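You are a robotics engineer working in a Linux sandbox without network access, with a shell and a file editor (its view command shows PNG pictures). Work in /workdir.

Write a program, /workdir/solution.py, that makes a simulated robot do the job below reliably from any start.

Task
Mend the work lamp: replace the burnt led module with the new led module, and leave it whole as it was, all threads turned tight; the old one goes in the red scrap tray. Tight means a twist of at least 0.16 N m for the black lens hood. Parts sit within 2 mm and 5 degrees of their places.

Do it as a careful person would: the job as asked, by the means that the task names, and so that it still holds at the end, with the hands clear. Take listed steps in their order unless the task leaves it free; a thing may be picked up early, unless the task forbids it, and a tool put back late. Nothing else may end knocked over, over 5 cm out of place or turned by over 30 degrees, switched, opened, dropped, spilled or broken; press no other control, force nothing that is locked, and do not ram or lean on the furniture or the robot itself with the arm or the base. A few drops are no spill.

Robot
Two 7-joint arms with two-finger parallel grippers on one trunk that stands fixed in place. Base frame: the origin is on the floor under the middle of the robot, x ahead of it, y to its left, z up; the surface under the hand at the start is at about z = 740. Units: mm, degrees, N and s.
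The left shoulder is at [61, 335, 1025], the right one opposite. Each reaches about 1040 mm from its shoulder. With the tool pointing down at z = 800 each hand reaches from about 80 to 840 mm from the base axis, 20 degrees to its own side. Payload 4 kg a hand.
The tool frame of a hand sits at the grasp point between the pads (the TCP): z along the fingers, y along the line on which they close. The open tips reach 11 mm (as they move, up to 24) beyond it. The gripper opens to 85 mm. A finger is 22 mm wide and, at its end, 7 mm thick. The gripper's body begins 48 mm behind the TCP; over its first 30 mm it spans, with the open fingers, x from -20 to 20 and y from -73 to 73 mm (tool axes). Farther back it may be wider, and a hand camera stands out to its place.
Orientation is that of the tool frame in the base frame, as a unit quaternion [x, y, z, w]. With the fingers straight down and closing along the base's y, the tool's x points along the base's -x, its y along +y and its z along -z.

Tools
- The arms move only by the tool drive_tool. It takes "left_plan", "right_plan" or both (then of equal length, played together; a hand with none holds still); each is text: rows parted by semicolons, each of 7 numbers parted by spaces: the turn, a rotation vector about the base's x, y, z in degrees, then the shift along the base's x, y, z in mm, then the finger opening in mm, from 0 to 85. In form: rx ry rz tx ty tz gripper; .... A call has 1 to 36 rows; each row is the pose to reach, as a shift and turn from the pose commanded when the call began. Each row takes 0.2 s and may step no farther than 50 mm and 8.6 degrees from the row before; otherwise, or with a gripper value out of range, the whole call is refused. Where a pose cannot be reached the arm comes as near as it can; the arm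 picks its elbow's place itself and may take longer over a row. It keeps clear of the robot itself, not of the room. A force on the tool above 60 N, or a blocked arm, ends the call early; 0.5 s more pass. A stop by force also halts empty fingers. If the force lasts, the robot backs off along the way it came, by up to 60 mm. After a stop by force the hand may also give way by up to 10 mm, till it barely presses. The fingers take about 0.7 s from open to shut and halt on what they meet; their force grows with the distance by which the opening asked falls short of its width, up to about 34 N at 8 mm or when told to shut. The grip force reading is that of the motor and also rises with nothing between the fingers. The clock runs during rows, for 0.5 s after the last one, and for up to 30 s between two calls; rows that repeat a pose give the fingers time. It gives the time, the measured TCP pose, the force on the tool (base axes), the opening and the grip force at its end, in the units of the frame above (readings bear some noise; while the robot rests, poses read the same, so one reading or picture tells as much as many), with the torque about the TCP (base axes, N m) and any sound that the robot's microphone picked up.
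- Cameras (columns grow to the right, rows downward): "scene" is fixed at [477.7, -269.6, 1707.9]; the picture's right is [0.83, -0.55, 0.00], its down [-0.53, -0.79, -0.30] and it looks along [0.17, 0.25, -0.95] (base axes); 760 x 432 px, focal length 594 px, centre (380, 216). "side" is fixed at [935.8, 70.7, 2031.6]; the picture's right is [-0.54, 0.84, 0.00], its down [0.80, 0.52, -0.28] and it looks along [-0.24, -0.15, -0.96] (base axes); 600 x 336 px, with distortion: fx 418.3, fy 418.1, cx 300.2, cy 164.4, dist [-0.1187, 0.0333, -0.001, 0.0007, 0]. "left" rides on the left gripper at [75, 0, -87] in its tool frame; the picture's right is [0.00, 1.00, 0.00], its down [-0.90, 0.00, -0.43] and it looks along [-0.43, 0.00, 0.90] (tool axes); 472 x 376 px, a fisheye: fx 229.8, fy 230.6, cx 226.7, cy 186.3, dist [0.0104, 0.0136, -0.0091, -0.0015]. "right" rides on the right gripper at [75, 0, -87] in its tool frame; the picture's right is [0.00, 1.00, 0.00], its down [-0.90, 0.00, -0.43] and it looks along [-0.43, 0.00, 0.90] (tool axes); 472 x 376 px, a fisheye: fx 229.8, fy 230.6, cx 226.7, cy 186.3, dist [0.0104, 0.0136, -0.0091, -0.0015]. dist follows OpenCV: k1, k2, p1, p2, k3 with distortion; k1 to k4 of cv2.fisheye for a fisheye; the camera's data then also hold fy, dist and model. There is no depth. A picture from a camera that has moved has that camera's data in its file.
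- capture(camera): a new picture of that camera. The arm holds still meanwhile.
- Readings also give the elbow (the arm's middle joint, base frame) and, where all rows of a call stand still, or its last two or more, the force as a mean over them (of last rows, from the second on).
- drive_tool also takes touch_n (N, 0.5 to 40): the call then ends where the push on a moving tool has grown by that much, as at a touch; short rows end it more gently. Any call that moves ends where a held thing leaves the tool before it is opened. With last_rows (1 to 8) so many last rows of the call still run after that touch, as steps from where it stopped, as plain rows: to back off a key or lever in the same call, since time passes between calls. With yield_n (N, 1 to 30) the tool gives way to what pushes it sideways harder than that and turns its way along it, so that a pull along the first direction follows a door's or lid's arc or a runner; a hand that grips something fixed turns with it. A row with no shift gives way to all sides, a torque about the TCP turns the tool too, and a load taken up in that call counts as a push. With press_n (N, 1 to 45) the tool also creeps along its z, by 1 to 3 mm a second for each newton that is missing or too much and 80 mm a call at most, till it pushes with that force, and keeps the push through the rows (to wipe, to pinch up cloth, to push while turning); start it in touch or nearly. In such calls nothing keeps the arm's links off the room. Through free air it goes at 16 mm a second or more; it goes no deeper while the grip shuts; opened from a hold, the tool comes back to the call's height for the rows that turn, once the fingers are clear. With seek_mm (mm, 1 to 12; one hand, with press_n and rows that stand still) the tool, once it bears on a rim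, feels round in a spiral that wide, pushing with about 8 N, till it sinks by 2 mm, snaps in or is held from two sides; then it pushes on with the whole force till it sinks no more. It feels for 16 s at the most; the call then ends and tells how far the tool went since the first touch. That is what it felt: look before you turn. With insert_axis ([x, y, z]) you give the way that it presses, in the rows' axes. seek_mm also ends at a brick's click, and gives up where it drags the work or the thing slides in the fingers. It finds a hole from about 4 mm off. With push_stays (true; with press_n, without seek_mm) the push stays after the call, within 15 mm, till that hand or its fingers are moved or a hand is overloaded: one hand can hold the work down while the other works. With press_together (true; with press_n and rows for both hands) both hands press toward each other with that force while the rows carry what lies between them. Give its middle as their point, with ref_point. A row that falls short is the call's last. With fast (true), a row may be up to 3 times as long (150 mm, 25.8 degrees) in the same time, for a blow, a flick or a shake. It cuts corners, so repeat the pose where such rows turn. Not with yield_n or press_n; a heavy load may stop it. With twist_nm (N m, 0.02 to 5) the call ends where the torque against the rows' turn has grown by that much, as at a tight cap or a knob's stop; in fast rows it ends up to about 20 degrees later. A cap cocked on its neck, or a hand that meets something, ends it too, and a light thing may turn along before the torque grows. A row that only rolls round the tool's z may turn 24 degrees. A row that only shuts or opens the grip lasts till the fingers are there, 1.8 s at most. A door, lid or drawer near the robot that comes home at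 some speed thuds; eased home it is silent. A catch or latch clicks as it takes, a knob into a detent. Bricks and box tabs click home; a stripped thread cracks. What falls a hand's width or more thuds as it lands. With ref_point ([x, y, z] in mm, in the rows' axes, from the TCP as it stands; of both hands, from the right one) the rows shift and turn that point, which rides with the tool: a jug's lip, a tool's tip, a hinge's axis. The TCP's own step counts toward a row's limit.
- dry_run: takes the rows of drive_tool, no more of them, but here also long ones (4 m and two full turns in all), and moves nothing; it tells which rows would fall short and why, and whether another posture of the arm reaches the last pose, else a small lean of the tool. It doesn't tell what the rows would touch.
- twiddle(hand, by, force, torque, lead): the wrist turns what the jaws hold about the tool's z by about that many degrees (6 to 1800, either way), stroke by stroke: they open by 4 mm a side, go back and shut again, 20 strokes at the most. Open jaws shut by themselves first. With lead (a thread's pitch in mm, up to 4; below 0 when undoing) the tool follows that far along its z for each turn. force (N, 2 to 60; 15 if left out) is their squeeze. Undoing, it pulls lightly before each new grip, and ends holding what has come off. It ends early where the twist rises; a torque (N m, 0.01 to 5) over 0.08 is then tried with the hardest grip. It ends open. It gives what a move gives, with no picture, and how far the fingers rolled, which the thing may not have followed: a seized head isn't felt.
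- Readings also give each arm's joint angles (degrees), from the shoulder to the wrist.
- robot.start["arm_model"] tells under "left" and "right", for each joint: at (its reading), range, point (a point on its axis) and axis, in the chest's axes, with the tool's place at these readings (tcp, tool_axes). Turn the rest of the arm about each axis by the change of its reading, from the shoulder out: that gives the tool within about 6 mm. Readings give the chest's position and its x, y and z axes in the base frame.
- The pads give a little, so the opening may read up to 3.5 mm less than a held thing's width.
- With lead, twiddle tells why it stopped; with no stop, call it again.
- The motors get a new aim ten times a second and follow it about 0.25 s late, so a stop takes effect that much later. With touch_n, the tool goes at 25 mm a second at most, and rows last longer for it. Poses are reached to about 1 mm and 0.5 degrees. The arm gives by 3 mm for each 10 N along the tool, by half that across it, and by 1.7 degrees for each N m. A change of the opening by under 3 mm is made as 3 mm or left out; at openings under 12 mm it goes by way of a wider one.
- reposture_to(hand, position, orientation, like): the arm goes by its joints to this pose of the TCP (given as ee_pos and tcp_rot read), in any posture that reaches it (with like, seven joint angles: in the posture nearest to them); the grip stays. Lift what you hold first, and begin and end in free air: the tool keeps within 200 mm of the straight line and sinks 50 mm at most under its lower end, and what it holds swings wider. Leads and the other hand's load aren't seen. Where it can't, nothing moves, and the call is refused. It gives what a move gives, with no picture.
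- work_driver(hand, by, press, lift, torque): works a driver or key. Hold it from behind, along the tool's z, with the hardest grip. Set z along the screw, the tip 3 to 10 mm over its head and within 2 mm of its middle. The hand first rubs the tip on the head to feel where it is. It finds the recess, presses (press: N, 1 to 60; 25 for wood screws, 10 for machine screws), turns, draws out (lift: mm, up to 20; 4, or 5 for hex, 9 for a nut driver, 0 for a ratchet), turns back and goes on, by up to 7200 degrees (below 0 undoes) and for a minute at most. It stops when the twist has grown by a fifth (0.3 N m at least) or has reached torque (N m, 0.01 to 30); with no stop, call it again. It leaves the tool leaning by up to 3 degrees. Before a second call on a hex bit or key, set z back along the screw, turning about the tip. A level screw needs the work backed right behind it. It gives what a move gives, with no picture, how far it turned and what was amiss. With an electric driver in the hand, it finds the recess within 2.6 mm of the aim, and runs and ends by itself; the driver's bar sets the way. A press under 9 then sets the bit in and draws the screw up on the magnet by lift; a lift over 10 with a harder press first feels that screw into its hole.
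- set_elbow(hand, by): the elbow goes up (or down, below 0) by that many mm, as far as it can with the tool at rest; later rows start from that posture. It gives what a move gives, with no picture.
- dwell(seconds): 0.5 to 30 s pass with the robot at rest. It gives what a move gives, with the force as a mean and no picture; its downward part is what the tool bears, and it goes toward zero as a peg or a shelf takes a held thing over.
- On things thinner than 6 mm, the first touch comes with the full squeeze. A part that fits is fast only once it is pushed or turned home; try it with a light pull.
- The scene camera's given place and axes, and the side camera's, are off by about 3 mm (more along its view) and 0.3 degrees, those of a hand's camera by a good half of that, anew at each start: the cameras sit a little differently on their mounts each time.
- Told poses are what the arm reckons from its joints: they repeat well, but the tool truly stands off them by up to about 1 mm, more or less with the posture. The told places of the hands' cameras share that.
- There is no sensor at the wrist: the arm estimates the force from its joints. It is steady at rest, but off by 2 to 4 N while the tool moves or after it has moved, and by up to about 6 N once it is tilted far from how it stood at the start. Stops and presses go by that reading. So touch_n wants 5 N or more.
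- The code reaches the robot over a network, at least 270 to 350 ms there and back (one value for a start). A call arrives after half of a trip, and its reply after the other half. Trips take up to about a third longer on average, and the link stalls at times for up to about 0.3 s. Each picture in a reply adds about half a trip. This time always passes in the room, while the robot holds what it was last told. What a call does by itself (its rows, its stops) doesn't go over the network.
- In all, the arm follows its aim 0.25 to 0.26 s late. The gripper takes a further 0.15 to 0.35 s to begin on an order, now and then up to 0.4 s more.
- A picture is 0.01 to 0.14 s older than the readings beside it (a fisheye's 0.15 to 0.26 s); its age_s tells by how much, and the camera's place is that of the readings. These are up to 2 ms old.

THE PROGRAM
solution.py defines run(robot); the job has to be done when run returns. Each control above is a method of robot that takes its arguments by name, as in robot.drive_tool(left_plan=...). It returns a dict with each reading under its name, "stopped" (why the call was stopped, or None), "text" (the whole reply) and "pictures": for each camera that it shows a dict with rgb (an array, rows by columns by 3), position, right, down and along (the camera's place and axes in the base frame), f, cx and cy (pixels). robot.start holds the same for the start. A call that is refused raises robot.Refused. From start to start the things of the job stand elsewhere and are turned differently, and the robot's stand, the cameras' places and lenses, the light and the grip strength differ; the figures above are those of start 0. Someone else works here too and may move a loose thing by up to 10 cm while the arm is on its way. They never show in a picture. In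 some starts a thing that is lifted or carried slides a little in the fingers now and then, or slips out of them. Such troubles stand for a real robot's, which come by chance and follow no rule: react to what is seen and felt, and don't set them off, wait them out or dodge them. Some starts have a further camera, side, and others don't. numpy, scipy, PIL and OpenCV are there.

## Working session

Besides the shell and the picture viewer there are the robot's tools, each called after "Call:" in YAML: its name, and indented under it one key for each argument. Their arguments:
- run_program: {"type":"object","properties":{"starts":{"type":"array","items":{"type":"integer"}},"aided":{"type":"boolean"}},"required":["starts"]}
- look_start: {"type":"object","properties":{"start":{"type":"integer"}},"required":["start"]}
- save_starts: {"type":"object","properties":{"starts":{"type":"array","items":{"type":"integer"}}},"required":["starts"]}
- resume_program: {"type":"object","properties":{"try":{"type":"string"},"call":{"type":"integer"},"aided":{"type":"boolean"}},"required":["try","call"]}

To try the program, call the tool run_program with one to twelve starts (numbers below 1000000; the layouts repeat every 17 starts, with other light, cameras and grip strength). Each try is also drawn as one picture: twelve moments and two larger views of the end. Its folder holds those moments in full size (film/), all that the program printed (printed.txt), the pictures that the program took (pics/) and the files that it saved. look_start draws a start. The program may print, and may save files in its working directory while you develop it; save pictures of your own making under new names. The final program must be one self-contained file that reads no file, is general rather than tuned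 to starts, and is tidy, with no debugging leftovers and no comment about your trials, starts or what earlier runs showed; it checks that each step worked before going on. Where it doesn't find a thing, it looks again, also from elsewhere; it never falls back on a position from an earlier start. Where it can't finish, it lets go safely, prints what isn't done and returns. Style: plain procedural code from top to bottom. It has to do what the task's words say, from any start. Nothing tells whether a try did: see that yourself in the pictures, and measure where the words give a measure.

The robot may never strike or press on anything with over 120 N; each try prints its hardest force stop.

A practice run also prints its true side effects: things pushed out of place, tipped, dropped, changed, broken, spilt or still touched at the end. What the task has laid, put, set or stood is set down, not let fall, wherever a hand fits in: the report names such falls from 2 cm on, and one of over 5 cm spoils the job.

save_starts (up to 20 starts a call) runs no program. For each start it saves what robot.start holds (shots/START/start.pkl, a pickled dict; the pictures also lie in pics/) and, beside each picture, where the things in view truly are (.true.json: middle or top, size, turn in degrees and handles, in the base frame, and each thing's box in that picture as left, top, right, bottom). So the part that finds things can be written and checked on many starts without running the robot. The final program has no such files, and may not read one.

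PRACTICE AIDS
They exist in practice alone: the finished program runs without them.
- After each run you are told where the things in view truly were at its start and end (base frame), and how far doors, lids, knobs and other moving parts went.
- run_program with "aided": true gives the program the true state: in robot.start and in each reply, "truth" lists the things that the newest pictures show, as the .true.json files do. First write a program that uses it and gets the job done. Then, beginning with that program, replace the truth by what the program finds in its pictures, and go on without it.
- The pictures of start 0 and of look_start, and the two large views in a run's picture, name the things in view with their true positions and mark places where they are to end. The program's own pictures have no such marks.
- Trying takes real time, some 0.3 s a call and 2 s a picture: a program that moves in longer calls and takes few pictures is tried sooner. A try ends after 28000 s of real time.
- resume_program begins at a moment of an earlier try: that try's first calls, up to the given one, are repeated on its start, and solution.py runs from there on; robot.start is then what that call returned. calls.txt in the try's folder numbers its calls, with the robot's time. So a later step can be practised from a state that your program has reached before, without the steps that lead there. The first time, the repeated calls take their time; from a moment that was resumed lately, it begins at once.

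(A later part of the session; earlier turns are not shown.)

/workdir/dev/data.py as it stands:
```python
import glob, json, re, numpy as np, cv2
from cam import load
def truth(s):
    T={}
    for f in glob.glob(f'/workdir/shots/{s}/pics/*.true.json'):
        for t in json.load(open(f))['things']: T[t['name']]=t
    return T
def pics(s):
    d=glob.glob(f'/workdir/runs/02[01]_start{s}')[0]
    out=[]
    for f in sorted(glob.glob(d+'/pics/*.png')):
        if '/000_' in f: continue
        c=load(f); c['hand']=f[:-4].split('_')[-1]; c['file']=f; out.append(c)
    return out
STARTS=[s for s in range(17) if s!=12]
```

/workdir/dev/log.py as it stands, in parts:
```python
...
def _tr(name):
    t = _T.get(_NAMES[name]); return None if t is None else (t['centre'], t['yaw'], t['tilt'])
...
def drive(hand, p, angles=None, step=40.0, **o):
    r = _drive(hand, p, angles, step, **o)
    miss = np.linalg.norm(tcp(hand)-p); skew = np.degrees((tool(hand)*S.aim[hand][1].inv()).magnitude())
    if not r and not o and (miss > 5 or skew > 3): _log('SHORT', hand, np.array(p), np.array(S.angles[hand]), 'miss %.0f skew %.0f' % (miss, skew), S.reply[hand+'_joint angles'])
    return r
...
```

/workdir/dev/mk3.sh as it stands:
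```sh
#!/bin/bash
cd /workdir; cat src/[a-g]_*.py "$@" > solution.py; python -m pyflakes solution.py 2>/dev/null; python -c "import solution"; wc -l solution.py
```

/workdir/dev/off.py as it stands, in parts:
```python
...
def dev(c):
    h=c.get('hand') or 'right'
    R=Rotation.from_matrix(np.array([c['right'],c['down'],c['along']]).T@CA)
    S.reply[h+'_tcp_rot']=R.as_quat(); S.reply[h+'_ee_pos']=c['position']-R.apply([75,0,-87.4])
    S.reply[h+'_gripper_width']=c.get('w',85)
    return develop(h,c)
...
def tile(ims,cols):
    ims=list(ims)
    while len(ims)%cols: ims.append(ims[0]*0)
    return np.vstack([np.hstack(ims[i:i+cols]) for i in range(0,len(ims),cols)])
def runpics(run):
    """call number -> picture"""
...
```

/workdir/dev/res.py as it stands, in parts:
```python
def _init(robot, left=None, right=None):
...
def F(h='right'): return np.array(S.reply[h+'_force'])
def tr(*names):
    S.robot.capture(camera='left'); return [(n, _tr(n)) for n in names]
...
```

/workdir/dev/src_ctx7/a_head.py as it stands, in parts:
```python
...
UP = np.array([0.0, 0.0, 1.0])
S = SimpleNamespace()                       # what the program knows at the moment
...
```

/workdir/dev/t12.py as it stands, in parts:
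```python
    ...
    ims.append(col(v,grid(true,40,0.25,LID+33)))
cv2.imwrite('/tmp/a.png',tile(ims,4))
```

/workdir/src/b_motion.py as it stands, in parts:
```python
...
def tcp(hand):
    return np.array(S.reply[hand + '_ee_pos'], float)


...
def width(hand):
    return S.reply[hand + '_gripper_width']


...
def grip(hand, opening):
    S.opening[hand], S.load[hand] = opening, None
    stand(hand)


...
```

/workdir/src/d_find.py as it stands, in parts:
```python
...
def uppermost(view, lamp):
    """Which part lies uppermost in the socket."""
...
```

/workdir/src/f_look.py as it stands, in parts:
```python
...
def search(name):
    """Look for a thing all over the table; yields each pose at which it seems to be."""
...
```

Call:
run_program:
  starts: [102,103,104,105,106,107,108,109,110]

```text
start 102: the program ran to its end; ended at 867 s after 349 calls; force stops 0; side effects: none; picture: runs/064_start102/film.png
truly, at the start (base frame, mm): yellow lamp body middle [729.0, -153.0, 765.0], turned -62.0 degrees; reflector middle [745.0, -183.0, 797.0], turned -62.0 degrees; lens middle [745.0, -183.0, 818.0], turned -62.0 degrees; new led module middle [588.0, -144.0, 750.0], turned -157.0 degrees; black lens hood middle [745.0, -183.0, 801.0], turned -62.0 degrees; burnt led module middle [745.0, -183.0, 788.0], turned -62.0 degrees; scrap tray top [598.0, 127.0, 744.0], turned -103.0 degrees; red scrap tray middle [598.0, 127.0, 754.0], turned -103.0 degrees
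truly, at the end (base frame, mm): yellow lamp body middle [729.0, -154.0, 765.0], turned -62.0 degrees; reflector middle [745.0, -183.0, 797.0], turned -22.0 degrees; lens middle [745.0, -183.0, 818.0], turned -22.0 degrees; new led module middle [745.0, -183.0, 788.0], turned 118.0 degrees; black lens hood middle [745.0, -184.0, 801.0], turned -73.0 degrees; burnt led module middle [611.0, 119.0, 754.0], turned 102.0 degrees; scrap tray top [598.0, 127.0, 744.0], turned -103.0 degrees; red scrap tray middle [598.0, 127.0, 754.0], turned -103.0 degrees
The lamp is mended.

start 103: the program ran to its end; ended at 750 s after 292 calls; force stops 0; side effects: none; picture: runs/064_start103/film.png
truly, at the start (base frame, mm): yellow lamp body middle [560.0, -173.0, 765.0], turned -69.0 degrees; reflector middle [572.0, -204.0, 797.0], turned -69.0 degrees; lens middle [572.0, -204.0, 818.0], turned -69.0 degrees; new led module middle [299.0, -96.0, 750.0], turned 73.0 degrees; black lens hood middle [572.0, -204.0, 801.0], turned -69.0 degrees; burnt led module middle [572.0, -204.0, 788.0], turned -69.0 degrees; scrap tray top [390.0, 67.0, 744.0], turned -54.0 degrees; red scrap tray middle [390.0, 67.0, 754.0], turned -54.0 degrees; work lamp leaflet middle [774.0, -204.0, 873.0], turned -101.0 degrees
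truly, at the end (base frame, mm): yellow lamp body middle [560.0, -171.0, 765.0], turned -70.0 degrees; reflector middle [572.0, -202.0, 797.0], turned -76.0 degrees; lens middle [572.0, -202.0, 818.0], turned -76.0 degrees; new led module middle [572.0, -203.0, 788.0], turned 110.0 degrees; black lens hood middle [572.0, -203.0, 801.0], turned -71.0 degrees; burnt led module middle [402.0, 57.0, 754.0], turned 84.0 degrees; scrap tray top [390.0, 67.0, 744.0], turned -54.0 degrees; work lamp leaflet middle [774.0, -204.0, 873.0], turned -101.0 degrees; returns carton middle [815.0, 320.0, 795.0], turned -84.0 degrees; red scrap tray middle [390.0, 67.0, 754.0], turned -54.0 degrees
truly, parts that move: light switch rocker turns from -7 (shut) to 7 (open) degrees: 7 at the start, 7 to 7 on the way, 7 at the end
The lamp is mended.

start 104: the program ran to its end; ended at 856 s after 344 calls; force stops 0; side effects: none; picture: runs/064_start104/film.png
truly, at the start (base frame, mm): yellow lamp body middle [510.0, -70.0, 765.0], turned -174.0 degrees; reflector middle [476.0, -73.0, 797.0], turned -174.0 degrees; lens middle [476.0, -73.0, 818.0], turned -174.0 degrees; new led module middle [663.0, -284.0, 750.0], turned -154.0 degrees; black lens hood middle [476.0, -73.0, 801.0], turned -174.0 degrees; burnt led module middle [476.0, -73.0, 788.0], turned -174.0 degrees; scrap tray top [697.0, 29.0, 744.0], turned -124.0 degrees; red scrap tray middle [697.0, 29.0, 754.0], turned -124.0 degrees; work lamp leaflet middle [821.0, -357.0, 873.0], turned -96.0 degrees
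truly, at the end (base frame, mm): yellow lamp body middle [510.0, -70.0, 765.0], turned -173.0 degrees; reflector middle [477.0, -74.0, 797.0], turned -159.0 degrees; lens middle [477.0, -74.0, 818.0], turned -160.0 degrees; new led module middle [477.0, -74.0, 788.0], turned 7.0 degrees; black lens hood middle [477.0, -74.0, 801.0], turned 148.0 degrees; burnt led module middle [709.0, 37.0, 754.0], turned -81.0 degrees; scrap tray top [697.0, 29.0, 744.0], turned -124.0 degrees; work lamp leaflet middle [821.0, -357.0, 873.0], turned -96.0 degrees
The lamp is mended.

start 105: the program ran to its end; ended at 901 s after 371 calls; force stops 0; side effects: none; picture: runs/064_start105/film.png
truly, at the start (base frame, mm): yellow lamp body middle [555.0, -85.0, 765.0], turned -113.0 degrees; reflector middle [542.0, -117.0, 797.0], turned -113.0 degrees; lens middle [542.0, -117.0, 818.0], turned -113.0 degrees; new led module middle [421.0, -361.0, 750.0], turned 148.0 degrees; black lens hood middle [542.0, -117.0, 801.0], turned -113.0 degrees; burnt led module middle [542.0, -117.0, 788.0], turned -113.0 degrees; scrap tray top [448.0, 121.0, 744.0], turned -94.0 degrees; red scrap tray middle [448.0, 121.0, 754.0], turned -94.0 degrees; work lamp leaflet middle [766.0, -286.0, 873.0], turned -91.0 degrees
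truly, at the end (base frame, mm): yellow lamp body middle [558.0, -84.0, 765.0], turned -112.0 degrees; reflector middle [545.0, -114.0, 797.0], turned 176.0 degrees; lens middle [545.0, -114.0, 818.0], turned 176.0 degrees; new led module middle [545.0, -115.0, 788.0], turned 68.0 degrees; black lens hood middle [545.0, -115.0, 801.0], turned -151.0 degrees; burnt led module middle [461.0, 123.0, 754.0], turned 97.0 degrees; scrap tray top [448.0, 121.0, 744.0], turned -94.0 degrees; work lamp leaflet middle [766.0, -286.0, 873.0], turned -91.0 degrees; red scrap tray middle [448.0, 121.0, 754.0], turned -94.0 degrees; returns carton middle [865.0, 370.0, 795.0], turned -84.0 degrees
Trouble: the reflector does not sink into its seat.
The lamp is mended.

start 106: the program ran to its end; ended at 855 s after 358 calls; force stops 0; side effects: none; picture: runs/064_start106/film.png
truly, at the start (base frame, mm): yellow lamp body middle [604.0, -98.0, 765.0], turned -74.0 degrees; reflector middle [613.0, -131.0, 797.0], turned -74.0 degrees; lens middle [613.0, -131.0, 818.0], turned -74.0 degrees; new led module middle [686.0, 49.0, 750.0], turned -156.0 degrees; black lens hood middle [613.0, -131.0, 801.0], turned -74.0 degrees; burnt led module middle [613.0, -131.0, 788.0], turned -74.0 degrees; scrap tray top [670.0, 302.0, 744.0], turned -119.0 degrees; red scrap tray middle [670.0, 302.0, 754.0], turned -119.0 degrees; work lamp leaflet middle [892.0, -204.0, 873.0], turned -92.0 degrees
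truly, at the end (base frame, mm): yellow lamp body middle [605.0, -97.0, 765.0], turned -74.0 degrees; reflector middle [615.0, -130.0, 797.0], turned -54.0 degrees; lens middle [615.0, -130.0, 818.0], turned -52.0 degrees; new led module middle [615.0, -130.0, 788.0], turned 106.0 degrees; black lens hood middle [615.0, -130.0, 801.0], turned -114.0 degrees; burnt led module middle [676.0, 316.0, 754.0], turned -56.0 degrees; scrap tray top [670.0, 302.0, 744.0], turned -119.0 degrees; red scrap tray middle [670.0, 302.0, 754.0], turned -119.0 degrees
The lamp is mended.

start 107: the program ran to its end; ended at 898 s after 381 calls; force stops 0; side effects: none; picture: runs/064_start107/film.png
truly, at the start (base frame, mm): yellow lamp body middle [652.0, 99.0, 765.0], turned -118.0 degrees; reflector middle [636.0, 69.0, 797.0], turned -118.0 degrees; lens middle [636.0, 69.0, 818.0], turned -118.0 degrees; new led module middle [555.0, -129.0, 750.0], turned 168.0 degrees; black lens hood middle [636.0, 69.0, 801.0], turned -118.0 degrees; burnt led module middle [636.0, 69.0, 788.0], turned -118.0 degrees; scrap tray top [596.0, 261.0, 744.0], turned -93.0 degrees; red scrap tray middle [596.0, 261.0, 754.0], turned -93.0 degrees; work lamp leaflet middle [856.0, -189.0, 873.0], turned -93.0 degrees
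truly, at the end (base frame, mm): yellow lamp body middle [653.0, 100.0, 765.0], turned -118.0 degrees; reflector middle [637.0, 69.0, 797.0], turned -102.0 degrees; lens middle [637.0, 70.0, 818.0], turned -101.0 degrees; new led module middle [637.0, 70.0, 788.0], turned 62.0 degrees; black lens hood middle [637.0, 70.0, 801.0], turned -67.0 degrees; burnt led module middle [607.0, 266.0, 754.0], turned 117.0 degrees; scrap tray top [596.0, 261.0, 744.0], turned -93.0 degrees; red scrap tray middle [596.0, 261.0, 754.0], turned -93.0 degrees; returns carton middle [865.0, 420.0, 795.0], turned -84.0 degrees
truly, parts that move: light switch rocker turns from -7 (shut) to 7 (open) degrees: 7 at the start, 7 to 7 on the way, 7 at the end
The lamp is mended.

start 108: the program ran to its end; ended at 1065 s after 476 calls; force stops 0; side effects: none; picture: runs/064_start108/film.png
truly, at the start (base frame, mm): yellow lamp body middle [612.0, -67.0, 765.0], turned -135.0 degrees; reflector middle [588.0, -91.0, 797.0], turned -135.0 degrees; lens middle [588.0, -91.0, 818.0], turned -135.0 degrees; new led module middle [770.0, -79.0, 750.0], turned -117.0 degrees; black lens hood middle [588.0, -91.0, 801.0], turned -135.0 degrees; burnt led module middle [588.0, -91.0, 788.0], turned -135.0 degrees; scrap tray top [574.0, 179.0, 744.0], turned -124.0 degrees; red scrap tray middle [574.0, 179.0, 754.0], turned -124.0 degrees
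truly, at the end (base frame, mm): yellow lamp body middle [613.0, -68.0, 765.0], turned -135.0 degrees; reflector middle [589.0, -92.0, 797.0], turned -100.0 degrees; lens middle [589.0, -92.0, 818.0], turned -99.0 degrees; new led module middle [589.0, -92.0, 788.0], turned 45.0 degrees; black lens hood middle [589.0, -92.0, 801.0], turned -154.0 degrees; burnt led module middle [590.0, 172.0, 754.0], turned 106.0 degrees; scrap tray top [574.0, 179.0, 744.0], turned -124.0 degrees; red scrap tray middle [574.0, 179.0, 754.0], turned -124.0 degrees
The lamp is mended.

start 109: the program ran to its end; ended at 742 s after 328 calls; force stops 0; side effects: none; picture: runs/064_start109/film.png
truly, at the start (base frame, mm): yellow lamp body middle [459.0, -69.0, 765.0], turned -85.0 degrees; reflector middle [462.0, -102.0, 797.0], turned -85.0 degrees; lens middle [462.0, -102.0, 818.0], turned -85.0 degrees; new led module middle [659.0, -335.0, 750.0], turned -30.0 degrees; black lens hood middle [462.0, -102.0, 801.0], turned -85.0 degrees; burnt led module middle [462.0, -102.0, 788.0], turned -85.0 degrees; scrap tray top [692.0, 63.0, 744.0], turned -28.0 degrees; red scrap tray middle [692.0, 63.0, 754.0], turned -28.0 degrees; work lamp leaflet middle [844.0, -293.0, 873.0], turned -96.0 degrees
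truly, at the end (base frame, mm): yellow lamp body middle [468.0, -419.0, 765.0], turned 13.0 degrees; reflector middle [615.0, -140.0, 755.0], turned -85.0 degrees; lens middle [615.0, -139.0, 776.0], turned -85.0 degrees; new led module middle [501.0, -411.0, 788.0], turned -167.0 degrees; black lens hood middle [436.0, -296.0, 758.0], turned 46.0 degrees; burnt led module middle [702.0, 75.0, 754.0], turned -76.0 degrees; scrap tray top [692.0, 63.0, 744.0], turned -28.0 degrees; work lamp leaflet middle [844.0, -293.0, 873.0], turned -96.0 degrees
Trouble: the lamp is nowhere to be seen.
Trouble: there is no room to work on the lamp.
Trouble: there is no room to work on the lamp.
Trouble: there is no room to work on the lamp.
Trouble: there is no room to work on the lamp.
Trouble: there is no room to work on the lamp.
Trouble: there is no room to work on the lamp.
Trouble: there is no room to work on the lamp.
Stopped: too many attempts.
Not done: put back reflector, put back hood, put back lamp.

start 110: the program ran to its end; ended at 816 s after 344 calls; force stops 0; side effects: none; picture: runs/064_start110/film.png
truly, at the start (base frame, mm): yellow lamp body middle [564.0, -126.0, 765.0], turned -108.0 degrees; reflector middle [553.0, -159.0, 797.0], turned -108.0 degrees; lens middle [553.0, -159.0, 818.0], turned -108.0 degrees; new led module middle [670.0, -136.0, 750.0], turned -138.0 degrees; black lens hood middle [553.0, -159.0, 801.0], turned -108.0 degrees; burnt led module middle [553.0, -159.0, 788.0], turned -108.0 degrees; scrap tray top [718.0, 100.0, 744.0], turned -117.0 degrees; red scrap tray middle [718.0, 100.0, 754.0], turned -117.0 degrees
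truly, at the end (base frame, mm): yellow lamp body middle [563.0, -126.0, 765.0], turned -108.0 degrees; reflector middle [553.0, -158.0, 797.0], turned -70.0 degrees; lens middle [553.0, -158.0, 818.0], turned -70.0 degrees; new led module middle [553.0, -158.0, 788.0], turned 72.0 degrees; black lens hood middle [553.0, -158.0, 801.0], turned -127.0 degrees; burnt led module middle [726.0, 111.0, 754.0], turned -74.0 degrees; scrap tray top [718.0, 100.0, 744.0], turned -117.0 degrees
The lamp is mended.
```

View /workdir/runs/064_start109/film.png

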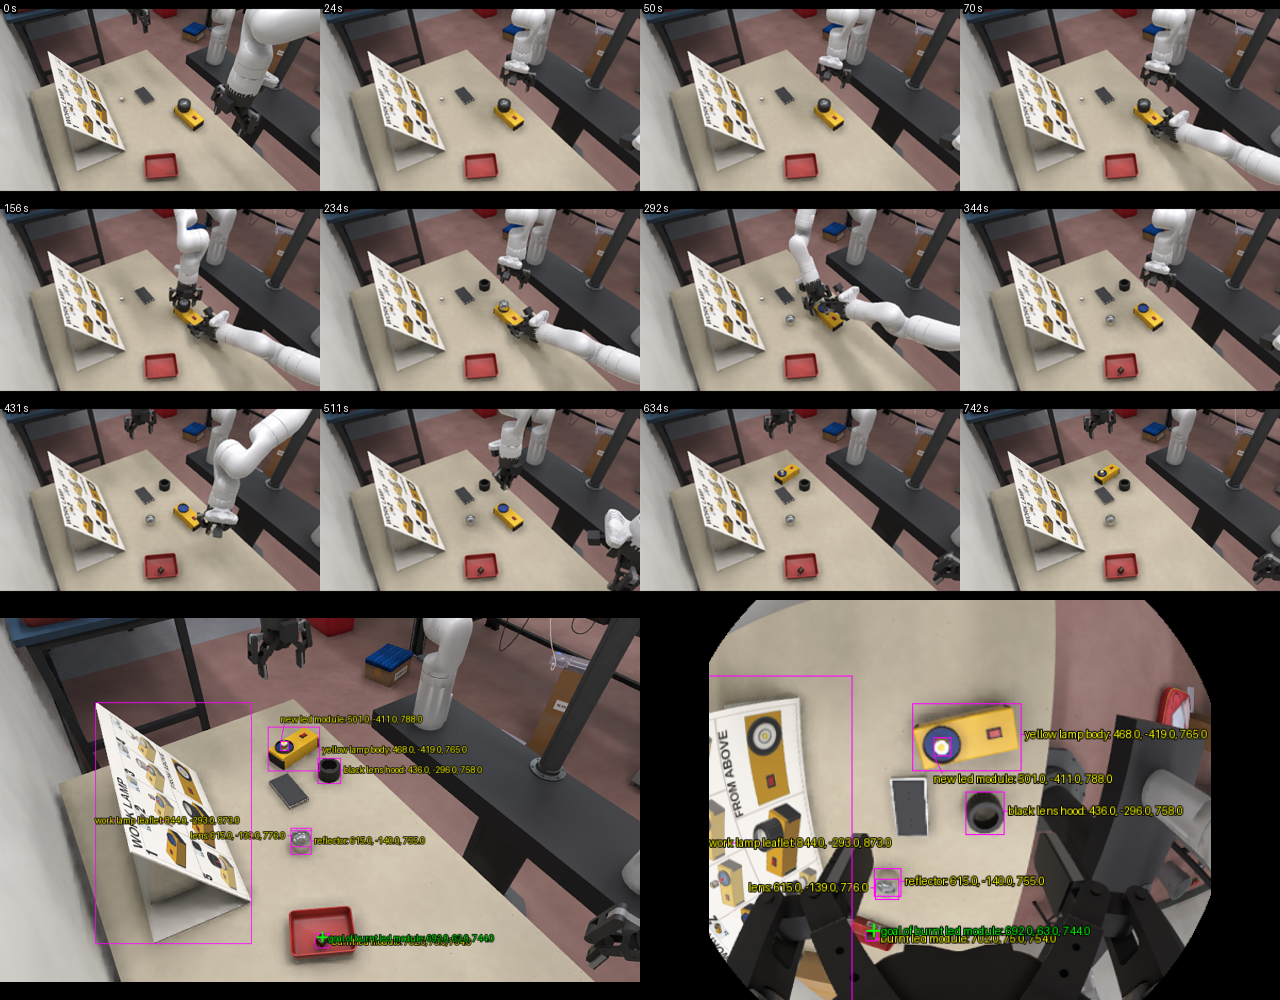

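```bash
cd /workdir && ls runs/064_start109 runs/064_start109/film | tr '\n' ' '; grep -v drive_tool runs/064_start109/calls.txt | tr '\n' ';' | sed 's/ s capture//g'
```

```text
runs/064_start109: calls.txt film film.png pics printed.txt solution.py  runs/064_start109/film: 00_0s.png 01_24s.png 02_50s.png 03_70s.png 04_156s.png 05_234s.png 06_292s.png 07_344s.png 08_431s.png 09_511s.png 10_634s.png 11_742s.png 2 3.7;4 8.0;6 11.3;9 17.8;12 25.4;16 31.9;21 41.9;25 48.3;30 59.2;35 71.0;39 75.1;49 156.1 s twiddle;50 209.2 s twiddle;61 232.1;77 262.6;96 301.3 s reposture_to;97 304.0 s reposture_to;101 311.4;106 321.4;114 335.7;119 345.8;123 352.8;127 359.6;141 394.3;146 405.3;150 413.1;154 419.2;161 437.2;173 467.9;182 489.1;184 492.5;186 496.0;188 499.3;239 583.0;243 587.3;246 590.4;248 595.4;250 599.9;252 604.6;254 609.2;256 613.1;258 618.5;260 623.2;262 627.7;267 640.4;272 645.8;275 649.0;278 653.5;282 657.5;292 676.1;296 680.2;301 689.3;306 698.6;311 707.7;316 718.4;321 727.4;326 736.8;
```

```bash
cd /workdir/dev && cat > t1.py <<'EOF'
from off import *
P = runpics('064_start109')
ims = []
for n in (239, 243, 246, 248, 250, 256, 260, 262):
    im = np.ascontiguousarray(np.asarray(P[n]['rgb'])[..., ::-1]).copy()
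    cv2.putText(im, '%d %s %s' % (n, P[n]['hand'], np.round(P[n]['position'])), (60, 20), 0, 0.55, (0, 255, 0), 2)
    ims.append(cv2.resize(im, None, fx=0.75, fy=0.75))
cv2.imwrite('/tmp/a.png', tile(ims, 4))
EOF
python t1.py; sed -n '188,240p' ../runs/064_start109/calls.txt | awk '{printf "%s:%s ", $1, $2}'
```

```text
188:499.3 189:502.0 190:506.2 191:511.1 192:513.0 193:515.6 194:516.7 195:517.7 196:518.9 197:520.0 198:521.2 199:522.8 200:525.3 201:526.3 202:527.5 203:528.7 204:529.9 205:531.1 206:532.2 207:533.6 208:536.2 209:537.3 210:538.4 211:539.5 212:540.7 213:541.9 214:543.0 215:544.5 216:547.0 217:549.0 218:550.9 219:552.0 220:553.1 221:554.2 222:555.3 223:556.8 224:559.4 225:560.5 226:561.6 227:562.8 228:563.9 229:565.1 230:566.2 231:567.2 232:569.0 233:572.8 234:574.8 235:576.1 236:580.3 237:581.5 238:582.6 239:583.0 240:584.5 
```

View /tmp/a.png

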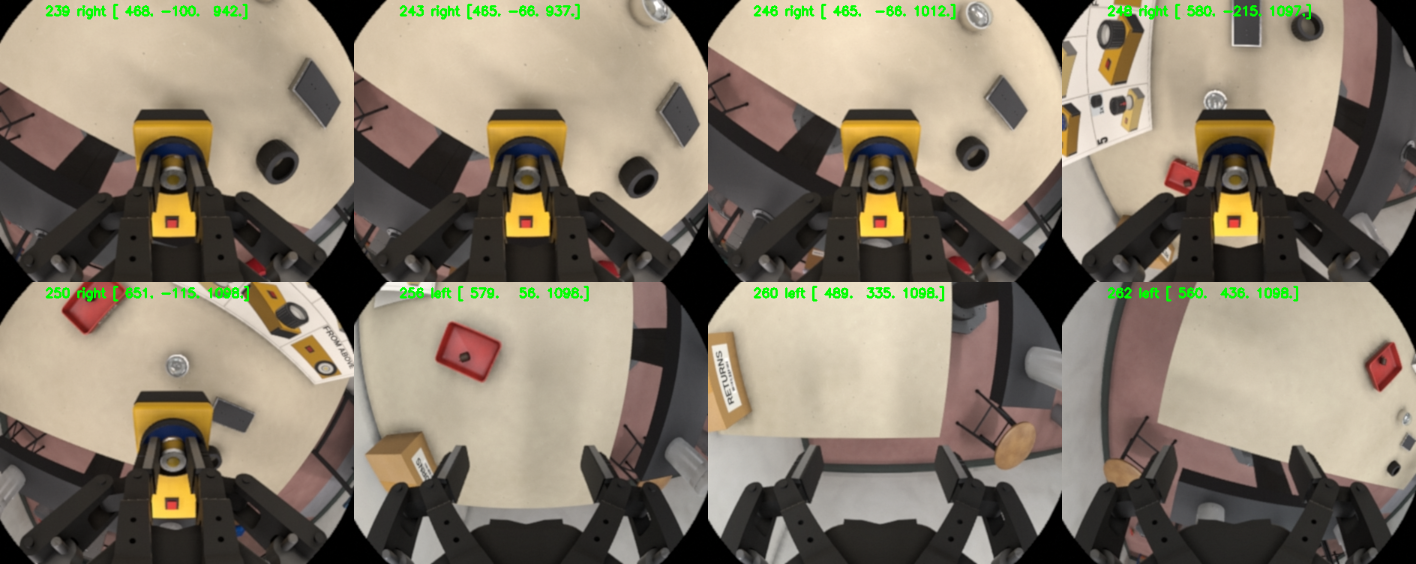

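```bash
cd /workdir/dev && cat > t1.py <<'EOF'
from off import *
P = runpics('064_start109')
Q = runpics('063_start80')
ims = []
import re
L = open('/workdir/runs/063_start80/log.txt').read()
n0 = int(re.search(r'#(\d+)\s+uppermost.*nothing', L)[1])
for c in (P[239], P[173], Q[max(n for n in Q if n <= n0)]):
    im = np.ascontiguousarray(np.asarray(c['rgb'])[..., ::-1])[130:330, 150:310]
    ims.append(cv2.resize(np.uint8(255*(im/255.)**0.6), None, fx=3, fy=3, interpolation=cv2.INTER_CUBIC))
cv2.imwrite('/tmp/a.png', tile(ims, 3))
EOF
python t1.py; for r in /workdir/runs/06[23]*; do n=$(grep -A1 "touch_n': \(22\|30\|38\)" $r/log.txt | grep -B1 examine_socket | head -1 | grep -o '#[0-9]*' | tr -d '#'); echo $(basename $r) $(awk -v n=$n '$1>=n && $1<=n+2 {printf "%s z=%s w=%s | ", $1, $5, $NF}' <(sed 's/\[ */[/g' $r/joints.txt)); done
```

```text
062_start71 226 z=816.] w=19.6 | 227 z=817.] w=23.7 | 228 z=876.] w=23.7 |
062_start72 223 z=815.] w=19.7 | 224 z=815.] w=23.5 | 225 z=875.] w=23.5 |
062_start73 222 z=815.] w=20.2 | 223 z=817.] w=24.5 | 224 z=877.] w=24.5 |
062_start74 227 z=812.] w=19.5 | 228 z=813.] w=23.1 | 229 z=876.] w=23.1 |
062_start75 203 z=814.] w=20.0 | 204 z=814.] w=24.4 | 205 z=876.] w=24.4 |
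062_start76 234 z=817.] w=19.4 | 235 z=816.] w=23.8 | 236 z=875.] w=23.8 |
062_start77 206 z=812.] w=20.1 | 207 z=813.] w=24.5 | 208 z=876.] w=24.5 |
062_start78 232 z=818.] w=20.1 | 233 z=820.] w=23.7 | 234 z=876.] w=23.7 |
063_start72 225 z=818.] w=19.7 | 226 z=819.] w=23.5 | 227 z=875.] w=23.5 |
063_start79 221 z=814.] w=19.9 | 222 z=814.] w=23.6 | 223 z=875.] w=23.6 |
063_start80 214 z=813.] w=20.0 | 215 z=814.] w=24.4 | 216 z=876.] w=24.4 |
063_start81 257 z=825.] w=0.0 | 258 z=875.] w=0.0 | 259 z=875.] w=84.8 |
063_start82 253 z=818.] w=20.1 | 254 z=818.] w=24.3 | 255 z=875.] w=24.3 |
063_start83 300 z=816.] w=20.0 | 301 z=816.] w=24.5 | 302 z=874.] w=24.5 |
```

View /tmp/a.png

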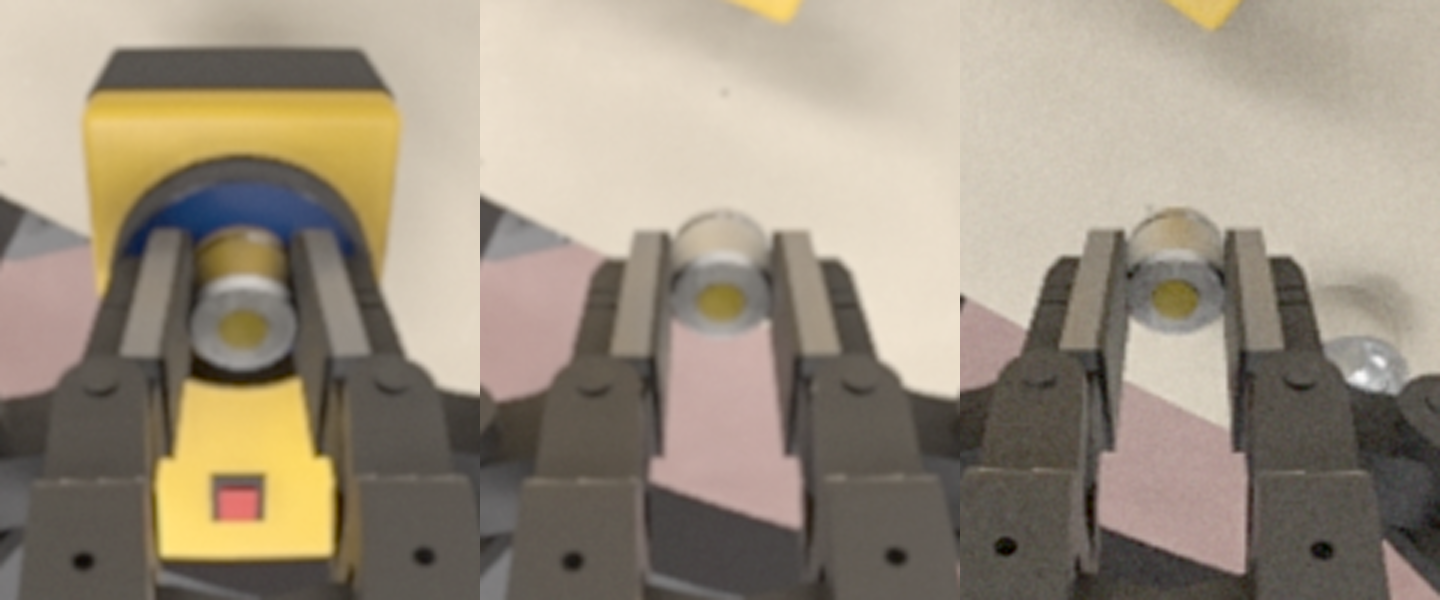

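```bash
cd /workdir && cat > dev/r1.py <<'EOF'

def run(robot):
    _init(robot)
    print(tcp('right'), width('right'), S.reply['right_grip_force'], S.reply['text'][-200:].replace('\n', ' | '))
    print(tr('lamp', 'new module'))
    p = S.aim['right'][0]; w = width('right')
    for gap in (1.2, 2.0, 3.1, 4.0, 6.0):
        grip('right', w + gap); a = (width('right'), S.reply['right_grip_force'])
        drive('right', p + 12 * UP, step=4); S.robot.capture(camera='right')
        print(gap, a, width('right'), _tr('lamp'), _tr('new module'), F())
        drive('right', p, step=4); grip('right', 0)
EOF
dev/mk3.sh dev/log.py dev/res.py dev/r1.py
```

```text
1707 solution.py
```

Call:
resume_program:
  try: "064_start109"
  call: 233
  aided: true

```text
start 109: the program ran to its end; ended at 610 s after 26 calls; force stops 0; side effects: hl module is still touched; picture: runs/065_start109/film.png
truly, at the start (base frame, mm): yellow lamp body middle [459.0, -69.0, 765.0], turned -85.0 degrees; reflector middle [462.0, -102.0, 797.0], turned -85.0 degrees; lens middle [462.0, -102.0, 818.0], turned -85.0 degrees; new led module middle [659.0, -335.0, 750.0], turned -30.0 degrees; black lens hood middle [462.0, -102.0, 801.0], turned -85.0 degrees; burnt led module middle [462.0, -102.0, 788.0], turned -85.0 degrees; scrap tray top [692.0, 63.0, 744.0], turned -28.0 degrees; red scrap tray middle [692.0, 63.0, 754.0], turned -28.0 degrees; work lamp leaflet middle [844.0, -293.0, 873.0], turned -96.0 degrees
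truly, at the end (base frame, mm): yellow lamp body middle [462.0, -69.0, 765.0], turned -86.0 degrees; reflector middle [615.0, -140.0, 755.0], turned -85.0 degrees; lens middle [615.0, -139.0, 776.0], turned -85.0 degrees; new led module middle [464.0, -103.0, 790.0], turned 94.0 degrees; black lens hood middle [436.0, -296.0, 758.0], turned 46.0 degrees; burnt led module middle [702.0, 75.0, 754.0], turned -76.0 degrees; scrap tray top [692.0, 63.0, 744.0], turned -28.0 degrees; red scrap tray middle [692.0, 63.0, 754.0], turned -28.0 degrees; work lamp leaflet middle [844.0, -293.0, 873.0], turned -96.0 degrees
[ 465.4 -102.   806.9] 19.9 36.1 0, 0.0], [0.0, 0.0, 1.0]] | heard: snap | stopped in row 14 (right hand): the force on the tool changed by as much as was asked; the commanded pose now lies on the row's line, as far along as the tool got
[('lamp', ([463.0, -68.0, 765.0], -86.0, 0)), ('new module', ([466.0, -102.0, 788.0], 95.0, 0))]
1.2 (19.9, 0.8) 19.9 ([462.0, -69.0, 765.0], -86.0, 0) ([464.0, -103.0, 790.0], 94.0, 1) [ 1.9 -3.2  1. ]
2.0 (19.9, 3.4) 19.9 ([462.0, -71.0, 770.0], -86.0, 5) ([464.0, -102.0, 799.0], 94.0, 5) [ 0.1 -2.8 -1. ]
3.1 (23.6, 0.0) 23.6 ([461.0, -69.0, 765.0], -86.0, 0) ([464.0, -103.0, 790.0], 94.0, 1) [ 0.5 -2.5  1.7]
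4.0 (22.4, 0.8) 22.4 ([461.0, -69.0, 765.0], -86.0, 0) ([464.0, -103.0, 790.0], 94.0, 1) [ 1.  -2.7  1.2]
6.0 (25.6, 0.0) 25.6 ([462.0, -69.0, 765.0], -87.0, 0) ([464.0, -103.0, 790.0], 93.0, 1) [ 0.3 -3.8  2.3]
```

```bash
cd /workdir && cat > dev/r1.py <<'EOF'

def run(robot):
    _init(robot); S.opening['right'] = 23.9
    print(tcp('right'), width('right'), S.reply['right_grip_force'], F(), S.angles['right'])
    print(tr('lamp', 'new module'))
    p = S.aim['right'][0]
    for h in (4, 8, 12, 25):
        drive('right', p + h * UP, step=4); S.robot.capture(camera='right')
        print(h, tcp('right'), width('right'), _tr('lamp'), _tr('new module'), F())
    grip('right', 40); S.robot.capture(camera='right'); print('wide', width('right'), _tr('lamp'))
    drive('right', p, step=4); grip('right', 0); print(width('right'))
    grip('right', width('right') + 3.2); print(width('right'))
    drive('right', p + 12 * UP, step=4); S.robot.capture(camera='right'); print(_tr('lamp'), _tr('new module'))
EOF
dev/mk3.sh dev/log.py dev/res.py dev/r1.py
```

```text
1709 solution.py
```

Call:
resume_program:
  try: "064_start109"
  call: 234
  aided: true

```text
start 109: the program ran to its end; ended at 595 s after 16 calls; force stops 0; side effects: none; picture: runs/066_start109/film.png
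truly, at the start (base frame, mm): yellow lamp body middle [459.0, -69.0, 765.0], turned -85.0 degrees; reflector middle [462.0, -102.0, 797.0], turned -85.0 degrees; lens middle [462.0, -102.0, 818.0], turned -85.0 degrees; new led module middle [659.0, -335.0, 750.0], turned -30.0 degrees; black lens hood middle [462.0, -102.0, 801.0], turned -85.0 degrees; burnt led module middle [462.0, -102.0, 788.0], turned -85.0 degrees; scrap tray top [692.0, 63.0, 744.0], turned -28.0 degrees; red scrap tray middle [692.0, 63.0, 754.0], turned -28.0 degrees; work lamp leaflet middle [844.0, -293.0, 873.0], turned -96.0 degrees
truly, at the end (base frame, mm): yellow lamp body middle [461.0, -73.0, 765.0], turned -86.0 degrees; reflector middle [615.0, -140.0, 755.0], turned -85.0 degrees; lens middle [615.0, -139.0, 776.0], turned -85.0 degrees; new led module middle [464.0, -107.0, 788.0], turned 94.0 degrees; black lens hood middle [436.0, -296.0, 758.0], turned 46.0 degrees; burnt led module middle [702.0, 75.0, 754.0], turned -76.0 degrees; scrap tray top [692.0, 63.0, 744.0], turned -28.0 degrees; red scrap tray middle [692.0, 63.0, 754.0], turned -28.0 degrees; work lamp leaflet middle [844.0, -293.0, 873.0], turned -96.0 degrees
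[ 464.9 -102.3  806.8] 22.8 0.1 [ 3.2 -2.4  2.8] [94.3 -0.2  0. ]
[('lamp', ([462.0, -68.0, 765.0], -86.0, 0)), ('new module', ([465.0, -102.0, 789.0], 94.0, 1))]
4 [ 463.9 -103.   809.6] 23.2 ([461.0, -68.0, 768.0], -86.0, 0) ([464.0, -102.0, 791.0], 94.0, 0) [ 1.7 -3.  -2.9]
8 [ 463.8 -102.7  813.9] 23.2 ([461.0, -69.0, 772.0], -86.0, 0) ([464.0, -103.0, 795.0], 94.0, 0) [ 2.3 -2.2 -2.2]
12 [ 464.3 -102.7  818.1] 23.2 ([462.0, -69.0, 776.0], -86.0, 0) ([464.0, -103.0, 799.0], 94.0, 1) [-0.5 -2.6 -0.9]
25 [ 464.2 -102.6  831.1] 23.2 ([462.0, -69.0, 789.0], -86.0, 0) ([464.0, -103.0, 812.0], 94.0, 1) [ 2.1 -2.5 -2.4]
wide 40.1 ([461.0, -73.0, 765.0], -86.0, 0)
19.9
23.2
([461.0, -73.0, 765.0], -86.0, 0) ([464.0, -107.0, 788.0], 94.0, 1)
```

```bash
cd /workdir && cat > dev/r1.py <<'EOF'

def run(robot):
    _init(robot); S.opening['right'] = 23.9
    p = S.aim['right'][0]
    for o in (27, 31, 40):
        grip('right', o); S.robot.capture(camera='right'); print(o, width('right'), S.reply['right_grip_force'], tcp('right'), F(), _tr('lamp'))
    for h in (4, 8, 12, 25):
        drive('right', p + h * UP, step=4); S.robot.capture(camera='right')
        print(h, tcp('right'), width('right'), _tr('lamp'), _tr('new module'), F())
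EOF
dev/mk3.sh dev/log.py dev/res.py dev/r1.py; grep -l "grip('right', 36)\|grip('right', 3[0-9])" runs/04*/solution.py runs/05[0-2]*/solution.py | head -3; grep -n -A12 "^def insert_module" dev/src_ctx6/g_job.py
```

```text
1705 solution.py
runs/040_start28/solution.py
runs/041_start24/solution.py
runs/041_start25/solution.py
484:def insert_module():
485-    """Plug the module in that the right hand holds; each round measures anew and pushes harder."""
486-    for force in (22, 30, 38):
487-        holes = find_holes(expect_in_socket('nothing'), S.place['lamp'])
488-        pins = None if holes is None else measure_pins(holes)
489-        if pins is not None and push_pins_in(holes, pins, force):
490-            return grip('right', 30)
491-    raise Trouble('the pins do not enter the socket')
492-
493-
494-def check_new_module():
495-    if uppermost(examine_socket('right'), S.place['lamp']) != 'new module':
496-        S.astray['new module'] = socket(S.place['lamp'], 0)
```

Call:
resume_program:
  try: "064_start109"
  call: 234
  aided: true

```text
start 109: the program ran to its end; ended at 591 s after 14 calls; force stops 0; side effects: none; picture: runs/067_start109/film.png
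truly, at the start (base frame, mm): yellow lamp body middle [459.0, -69.0, 765.0], turned -85.0 degrees; reflector middle [462.0, -102.0, 797.0], turned -85.0 degrees; lens middle [462.0, -102.0, 818.0], turned -85.0 degrees; new led module middle [659.0, -335.0, 750.0], turned -30.0 degrees; black lens hood middle [462.0, -102.0, 801.0], turned -85.0 degrees; burnt led module middle [462.0, -102.0, 788.0], turned -85.0 degrees; scrap tray top [692.0, 63.0, 744.0], turned -28.0 degrees; red scrap tray middle [692.0, 63.0, 754.0], turned -28.0 degrees; work lamp leaflet middle [844.0, -293.0, 873.0], turned -96.0 degrees
truly, at the end (base frame, mm): yellow lamp body middle [462.0, -72.0, 765.0], turned -86.0 degrees; reflector middle [615.0, -140.0, 755.0], turned -85.0 degrees; lens middle [615.0, -139.0, 776.0], turned -85.0 degrees; new led module middle [464.0, -105.0, 791.0], turned 94.0 degrees; black lens hood middle [436.0, -296.0, 758.0], turned 46.0 degrees; burnt led module middle [702.0, 75.0, 754.0], turned -76.0 degrees; scrap tray top [692.0, 63.0, 744.0], turned -28.0 degrees; red scrap tray middle [692.0, 63.0, 754.0], turned -28.0 degrees; work lamp leaflet middle [844.0, -293.0, 873.0], turned -96.0 degrees
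27 26.4 0.1 [ 464.6 -102.4  806.8] [ 3.8 -1.1  2.3] ([462.0, -68.0, 765.0], -86.0, 0)
31 30.0 0.0 [ 464.6 -102.4  806.8] [ 2.2 -2.3  2.2] ([462.0, -68.0, 765.0], -86.0, 0)
40 41.2 0.1 [ 463.7 -102.5  807.2] [ 1.3 -1.3  0.9] ([462.0, -69.0, 765.0], -86.0, 0)
4 [ 464.5 -102.9  810.3] 40.9 ([462.0, -70.0, 767.0], -86.0, 1) ([465.0, -103.0, 793.0], 94.0, 1) [ 0.2 -2.  -1.6]
8 [ 464.3 -102.7  815.8] 40.1 ([462.0, -72.0, 765.0], -86.0, 0) ([464.0, -105.0, 791.0], 94.0, 0) [ 1.1 -2.7  1.4]
12 [ 464.5 -102.3  819.2] 40.1 ([462.0, -72.0, 765.0], -86.0, 0) ([464.0, -105.0, 791.0], 94.0, 0) [ 0.8 -2.8  0.9]
25 [ 464.1 -102.   832.7] 40.1 ([462.0, -72.0, 765.0], -86.0, 0) ([464.0, -105.0, 791.0], 94.0, 0) [ 0.2 -2.6  0.6]
```

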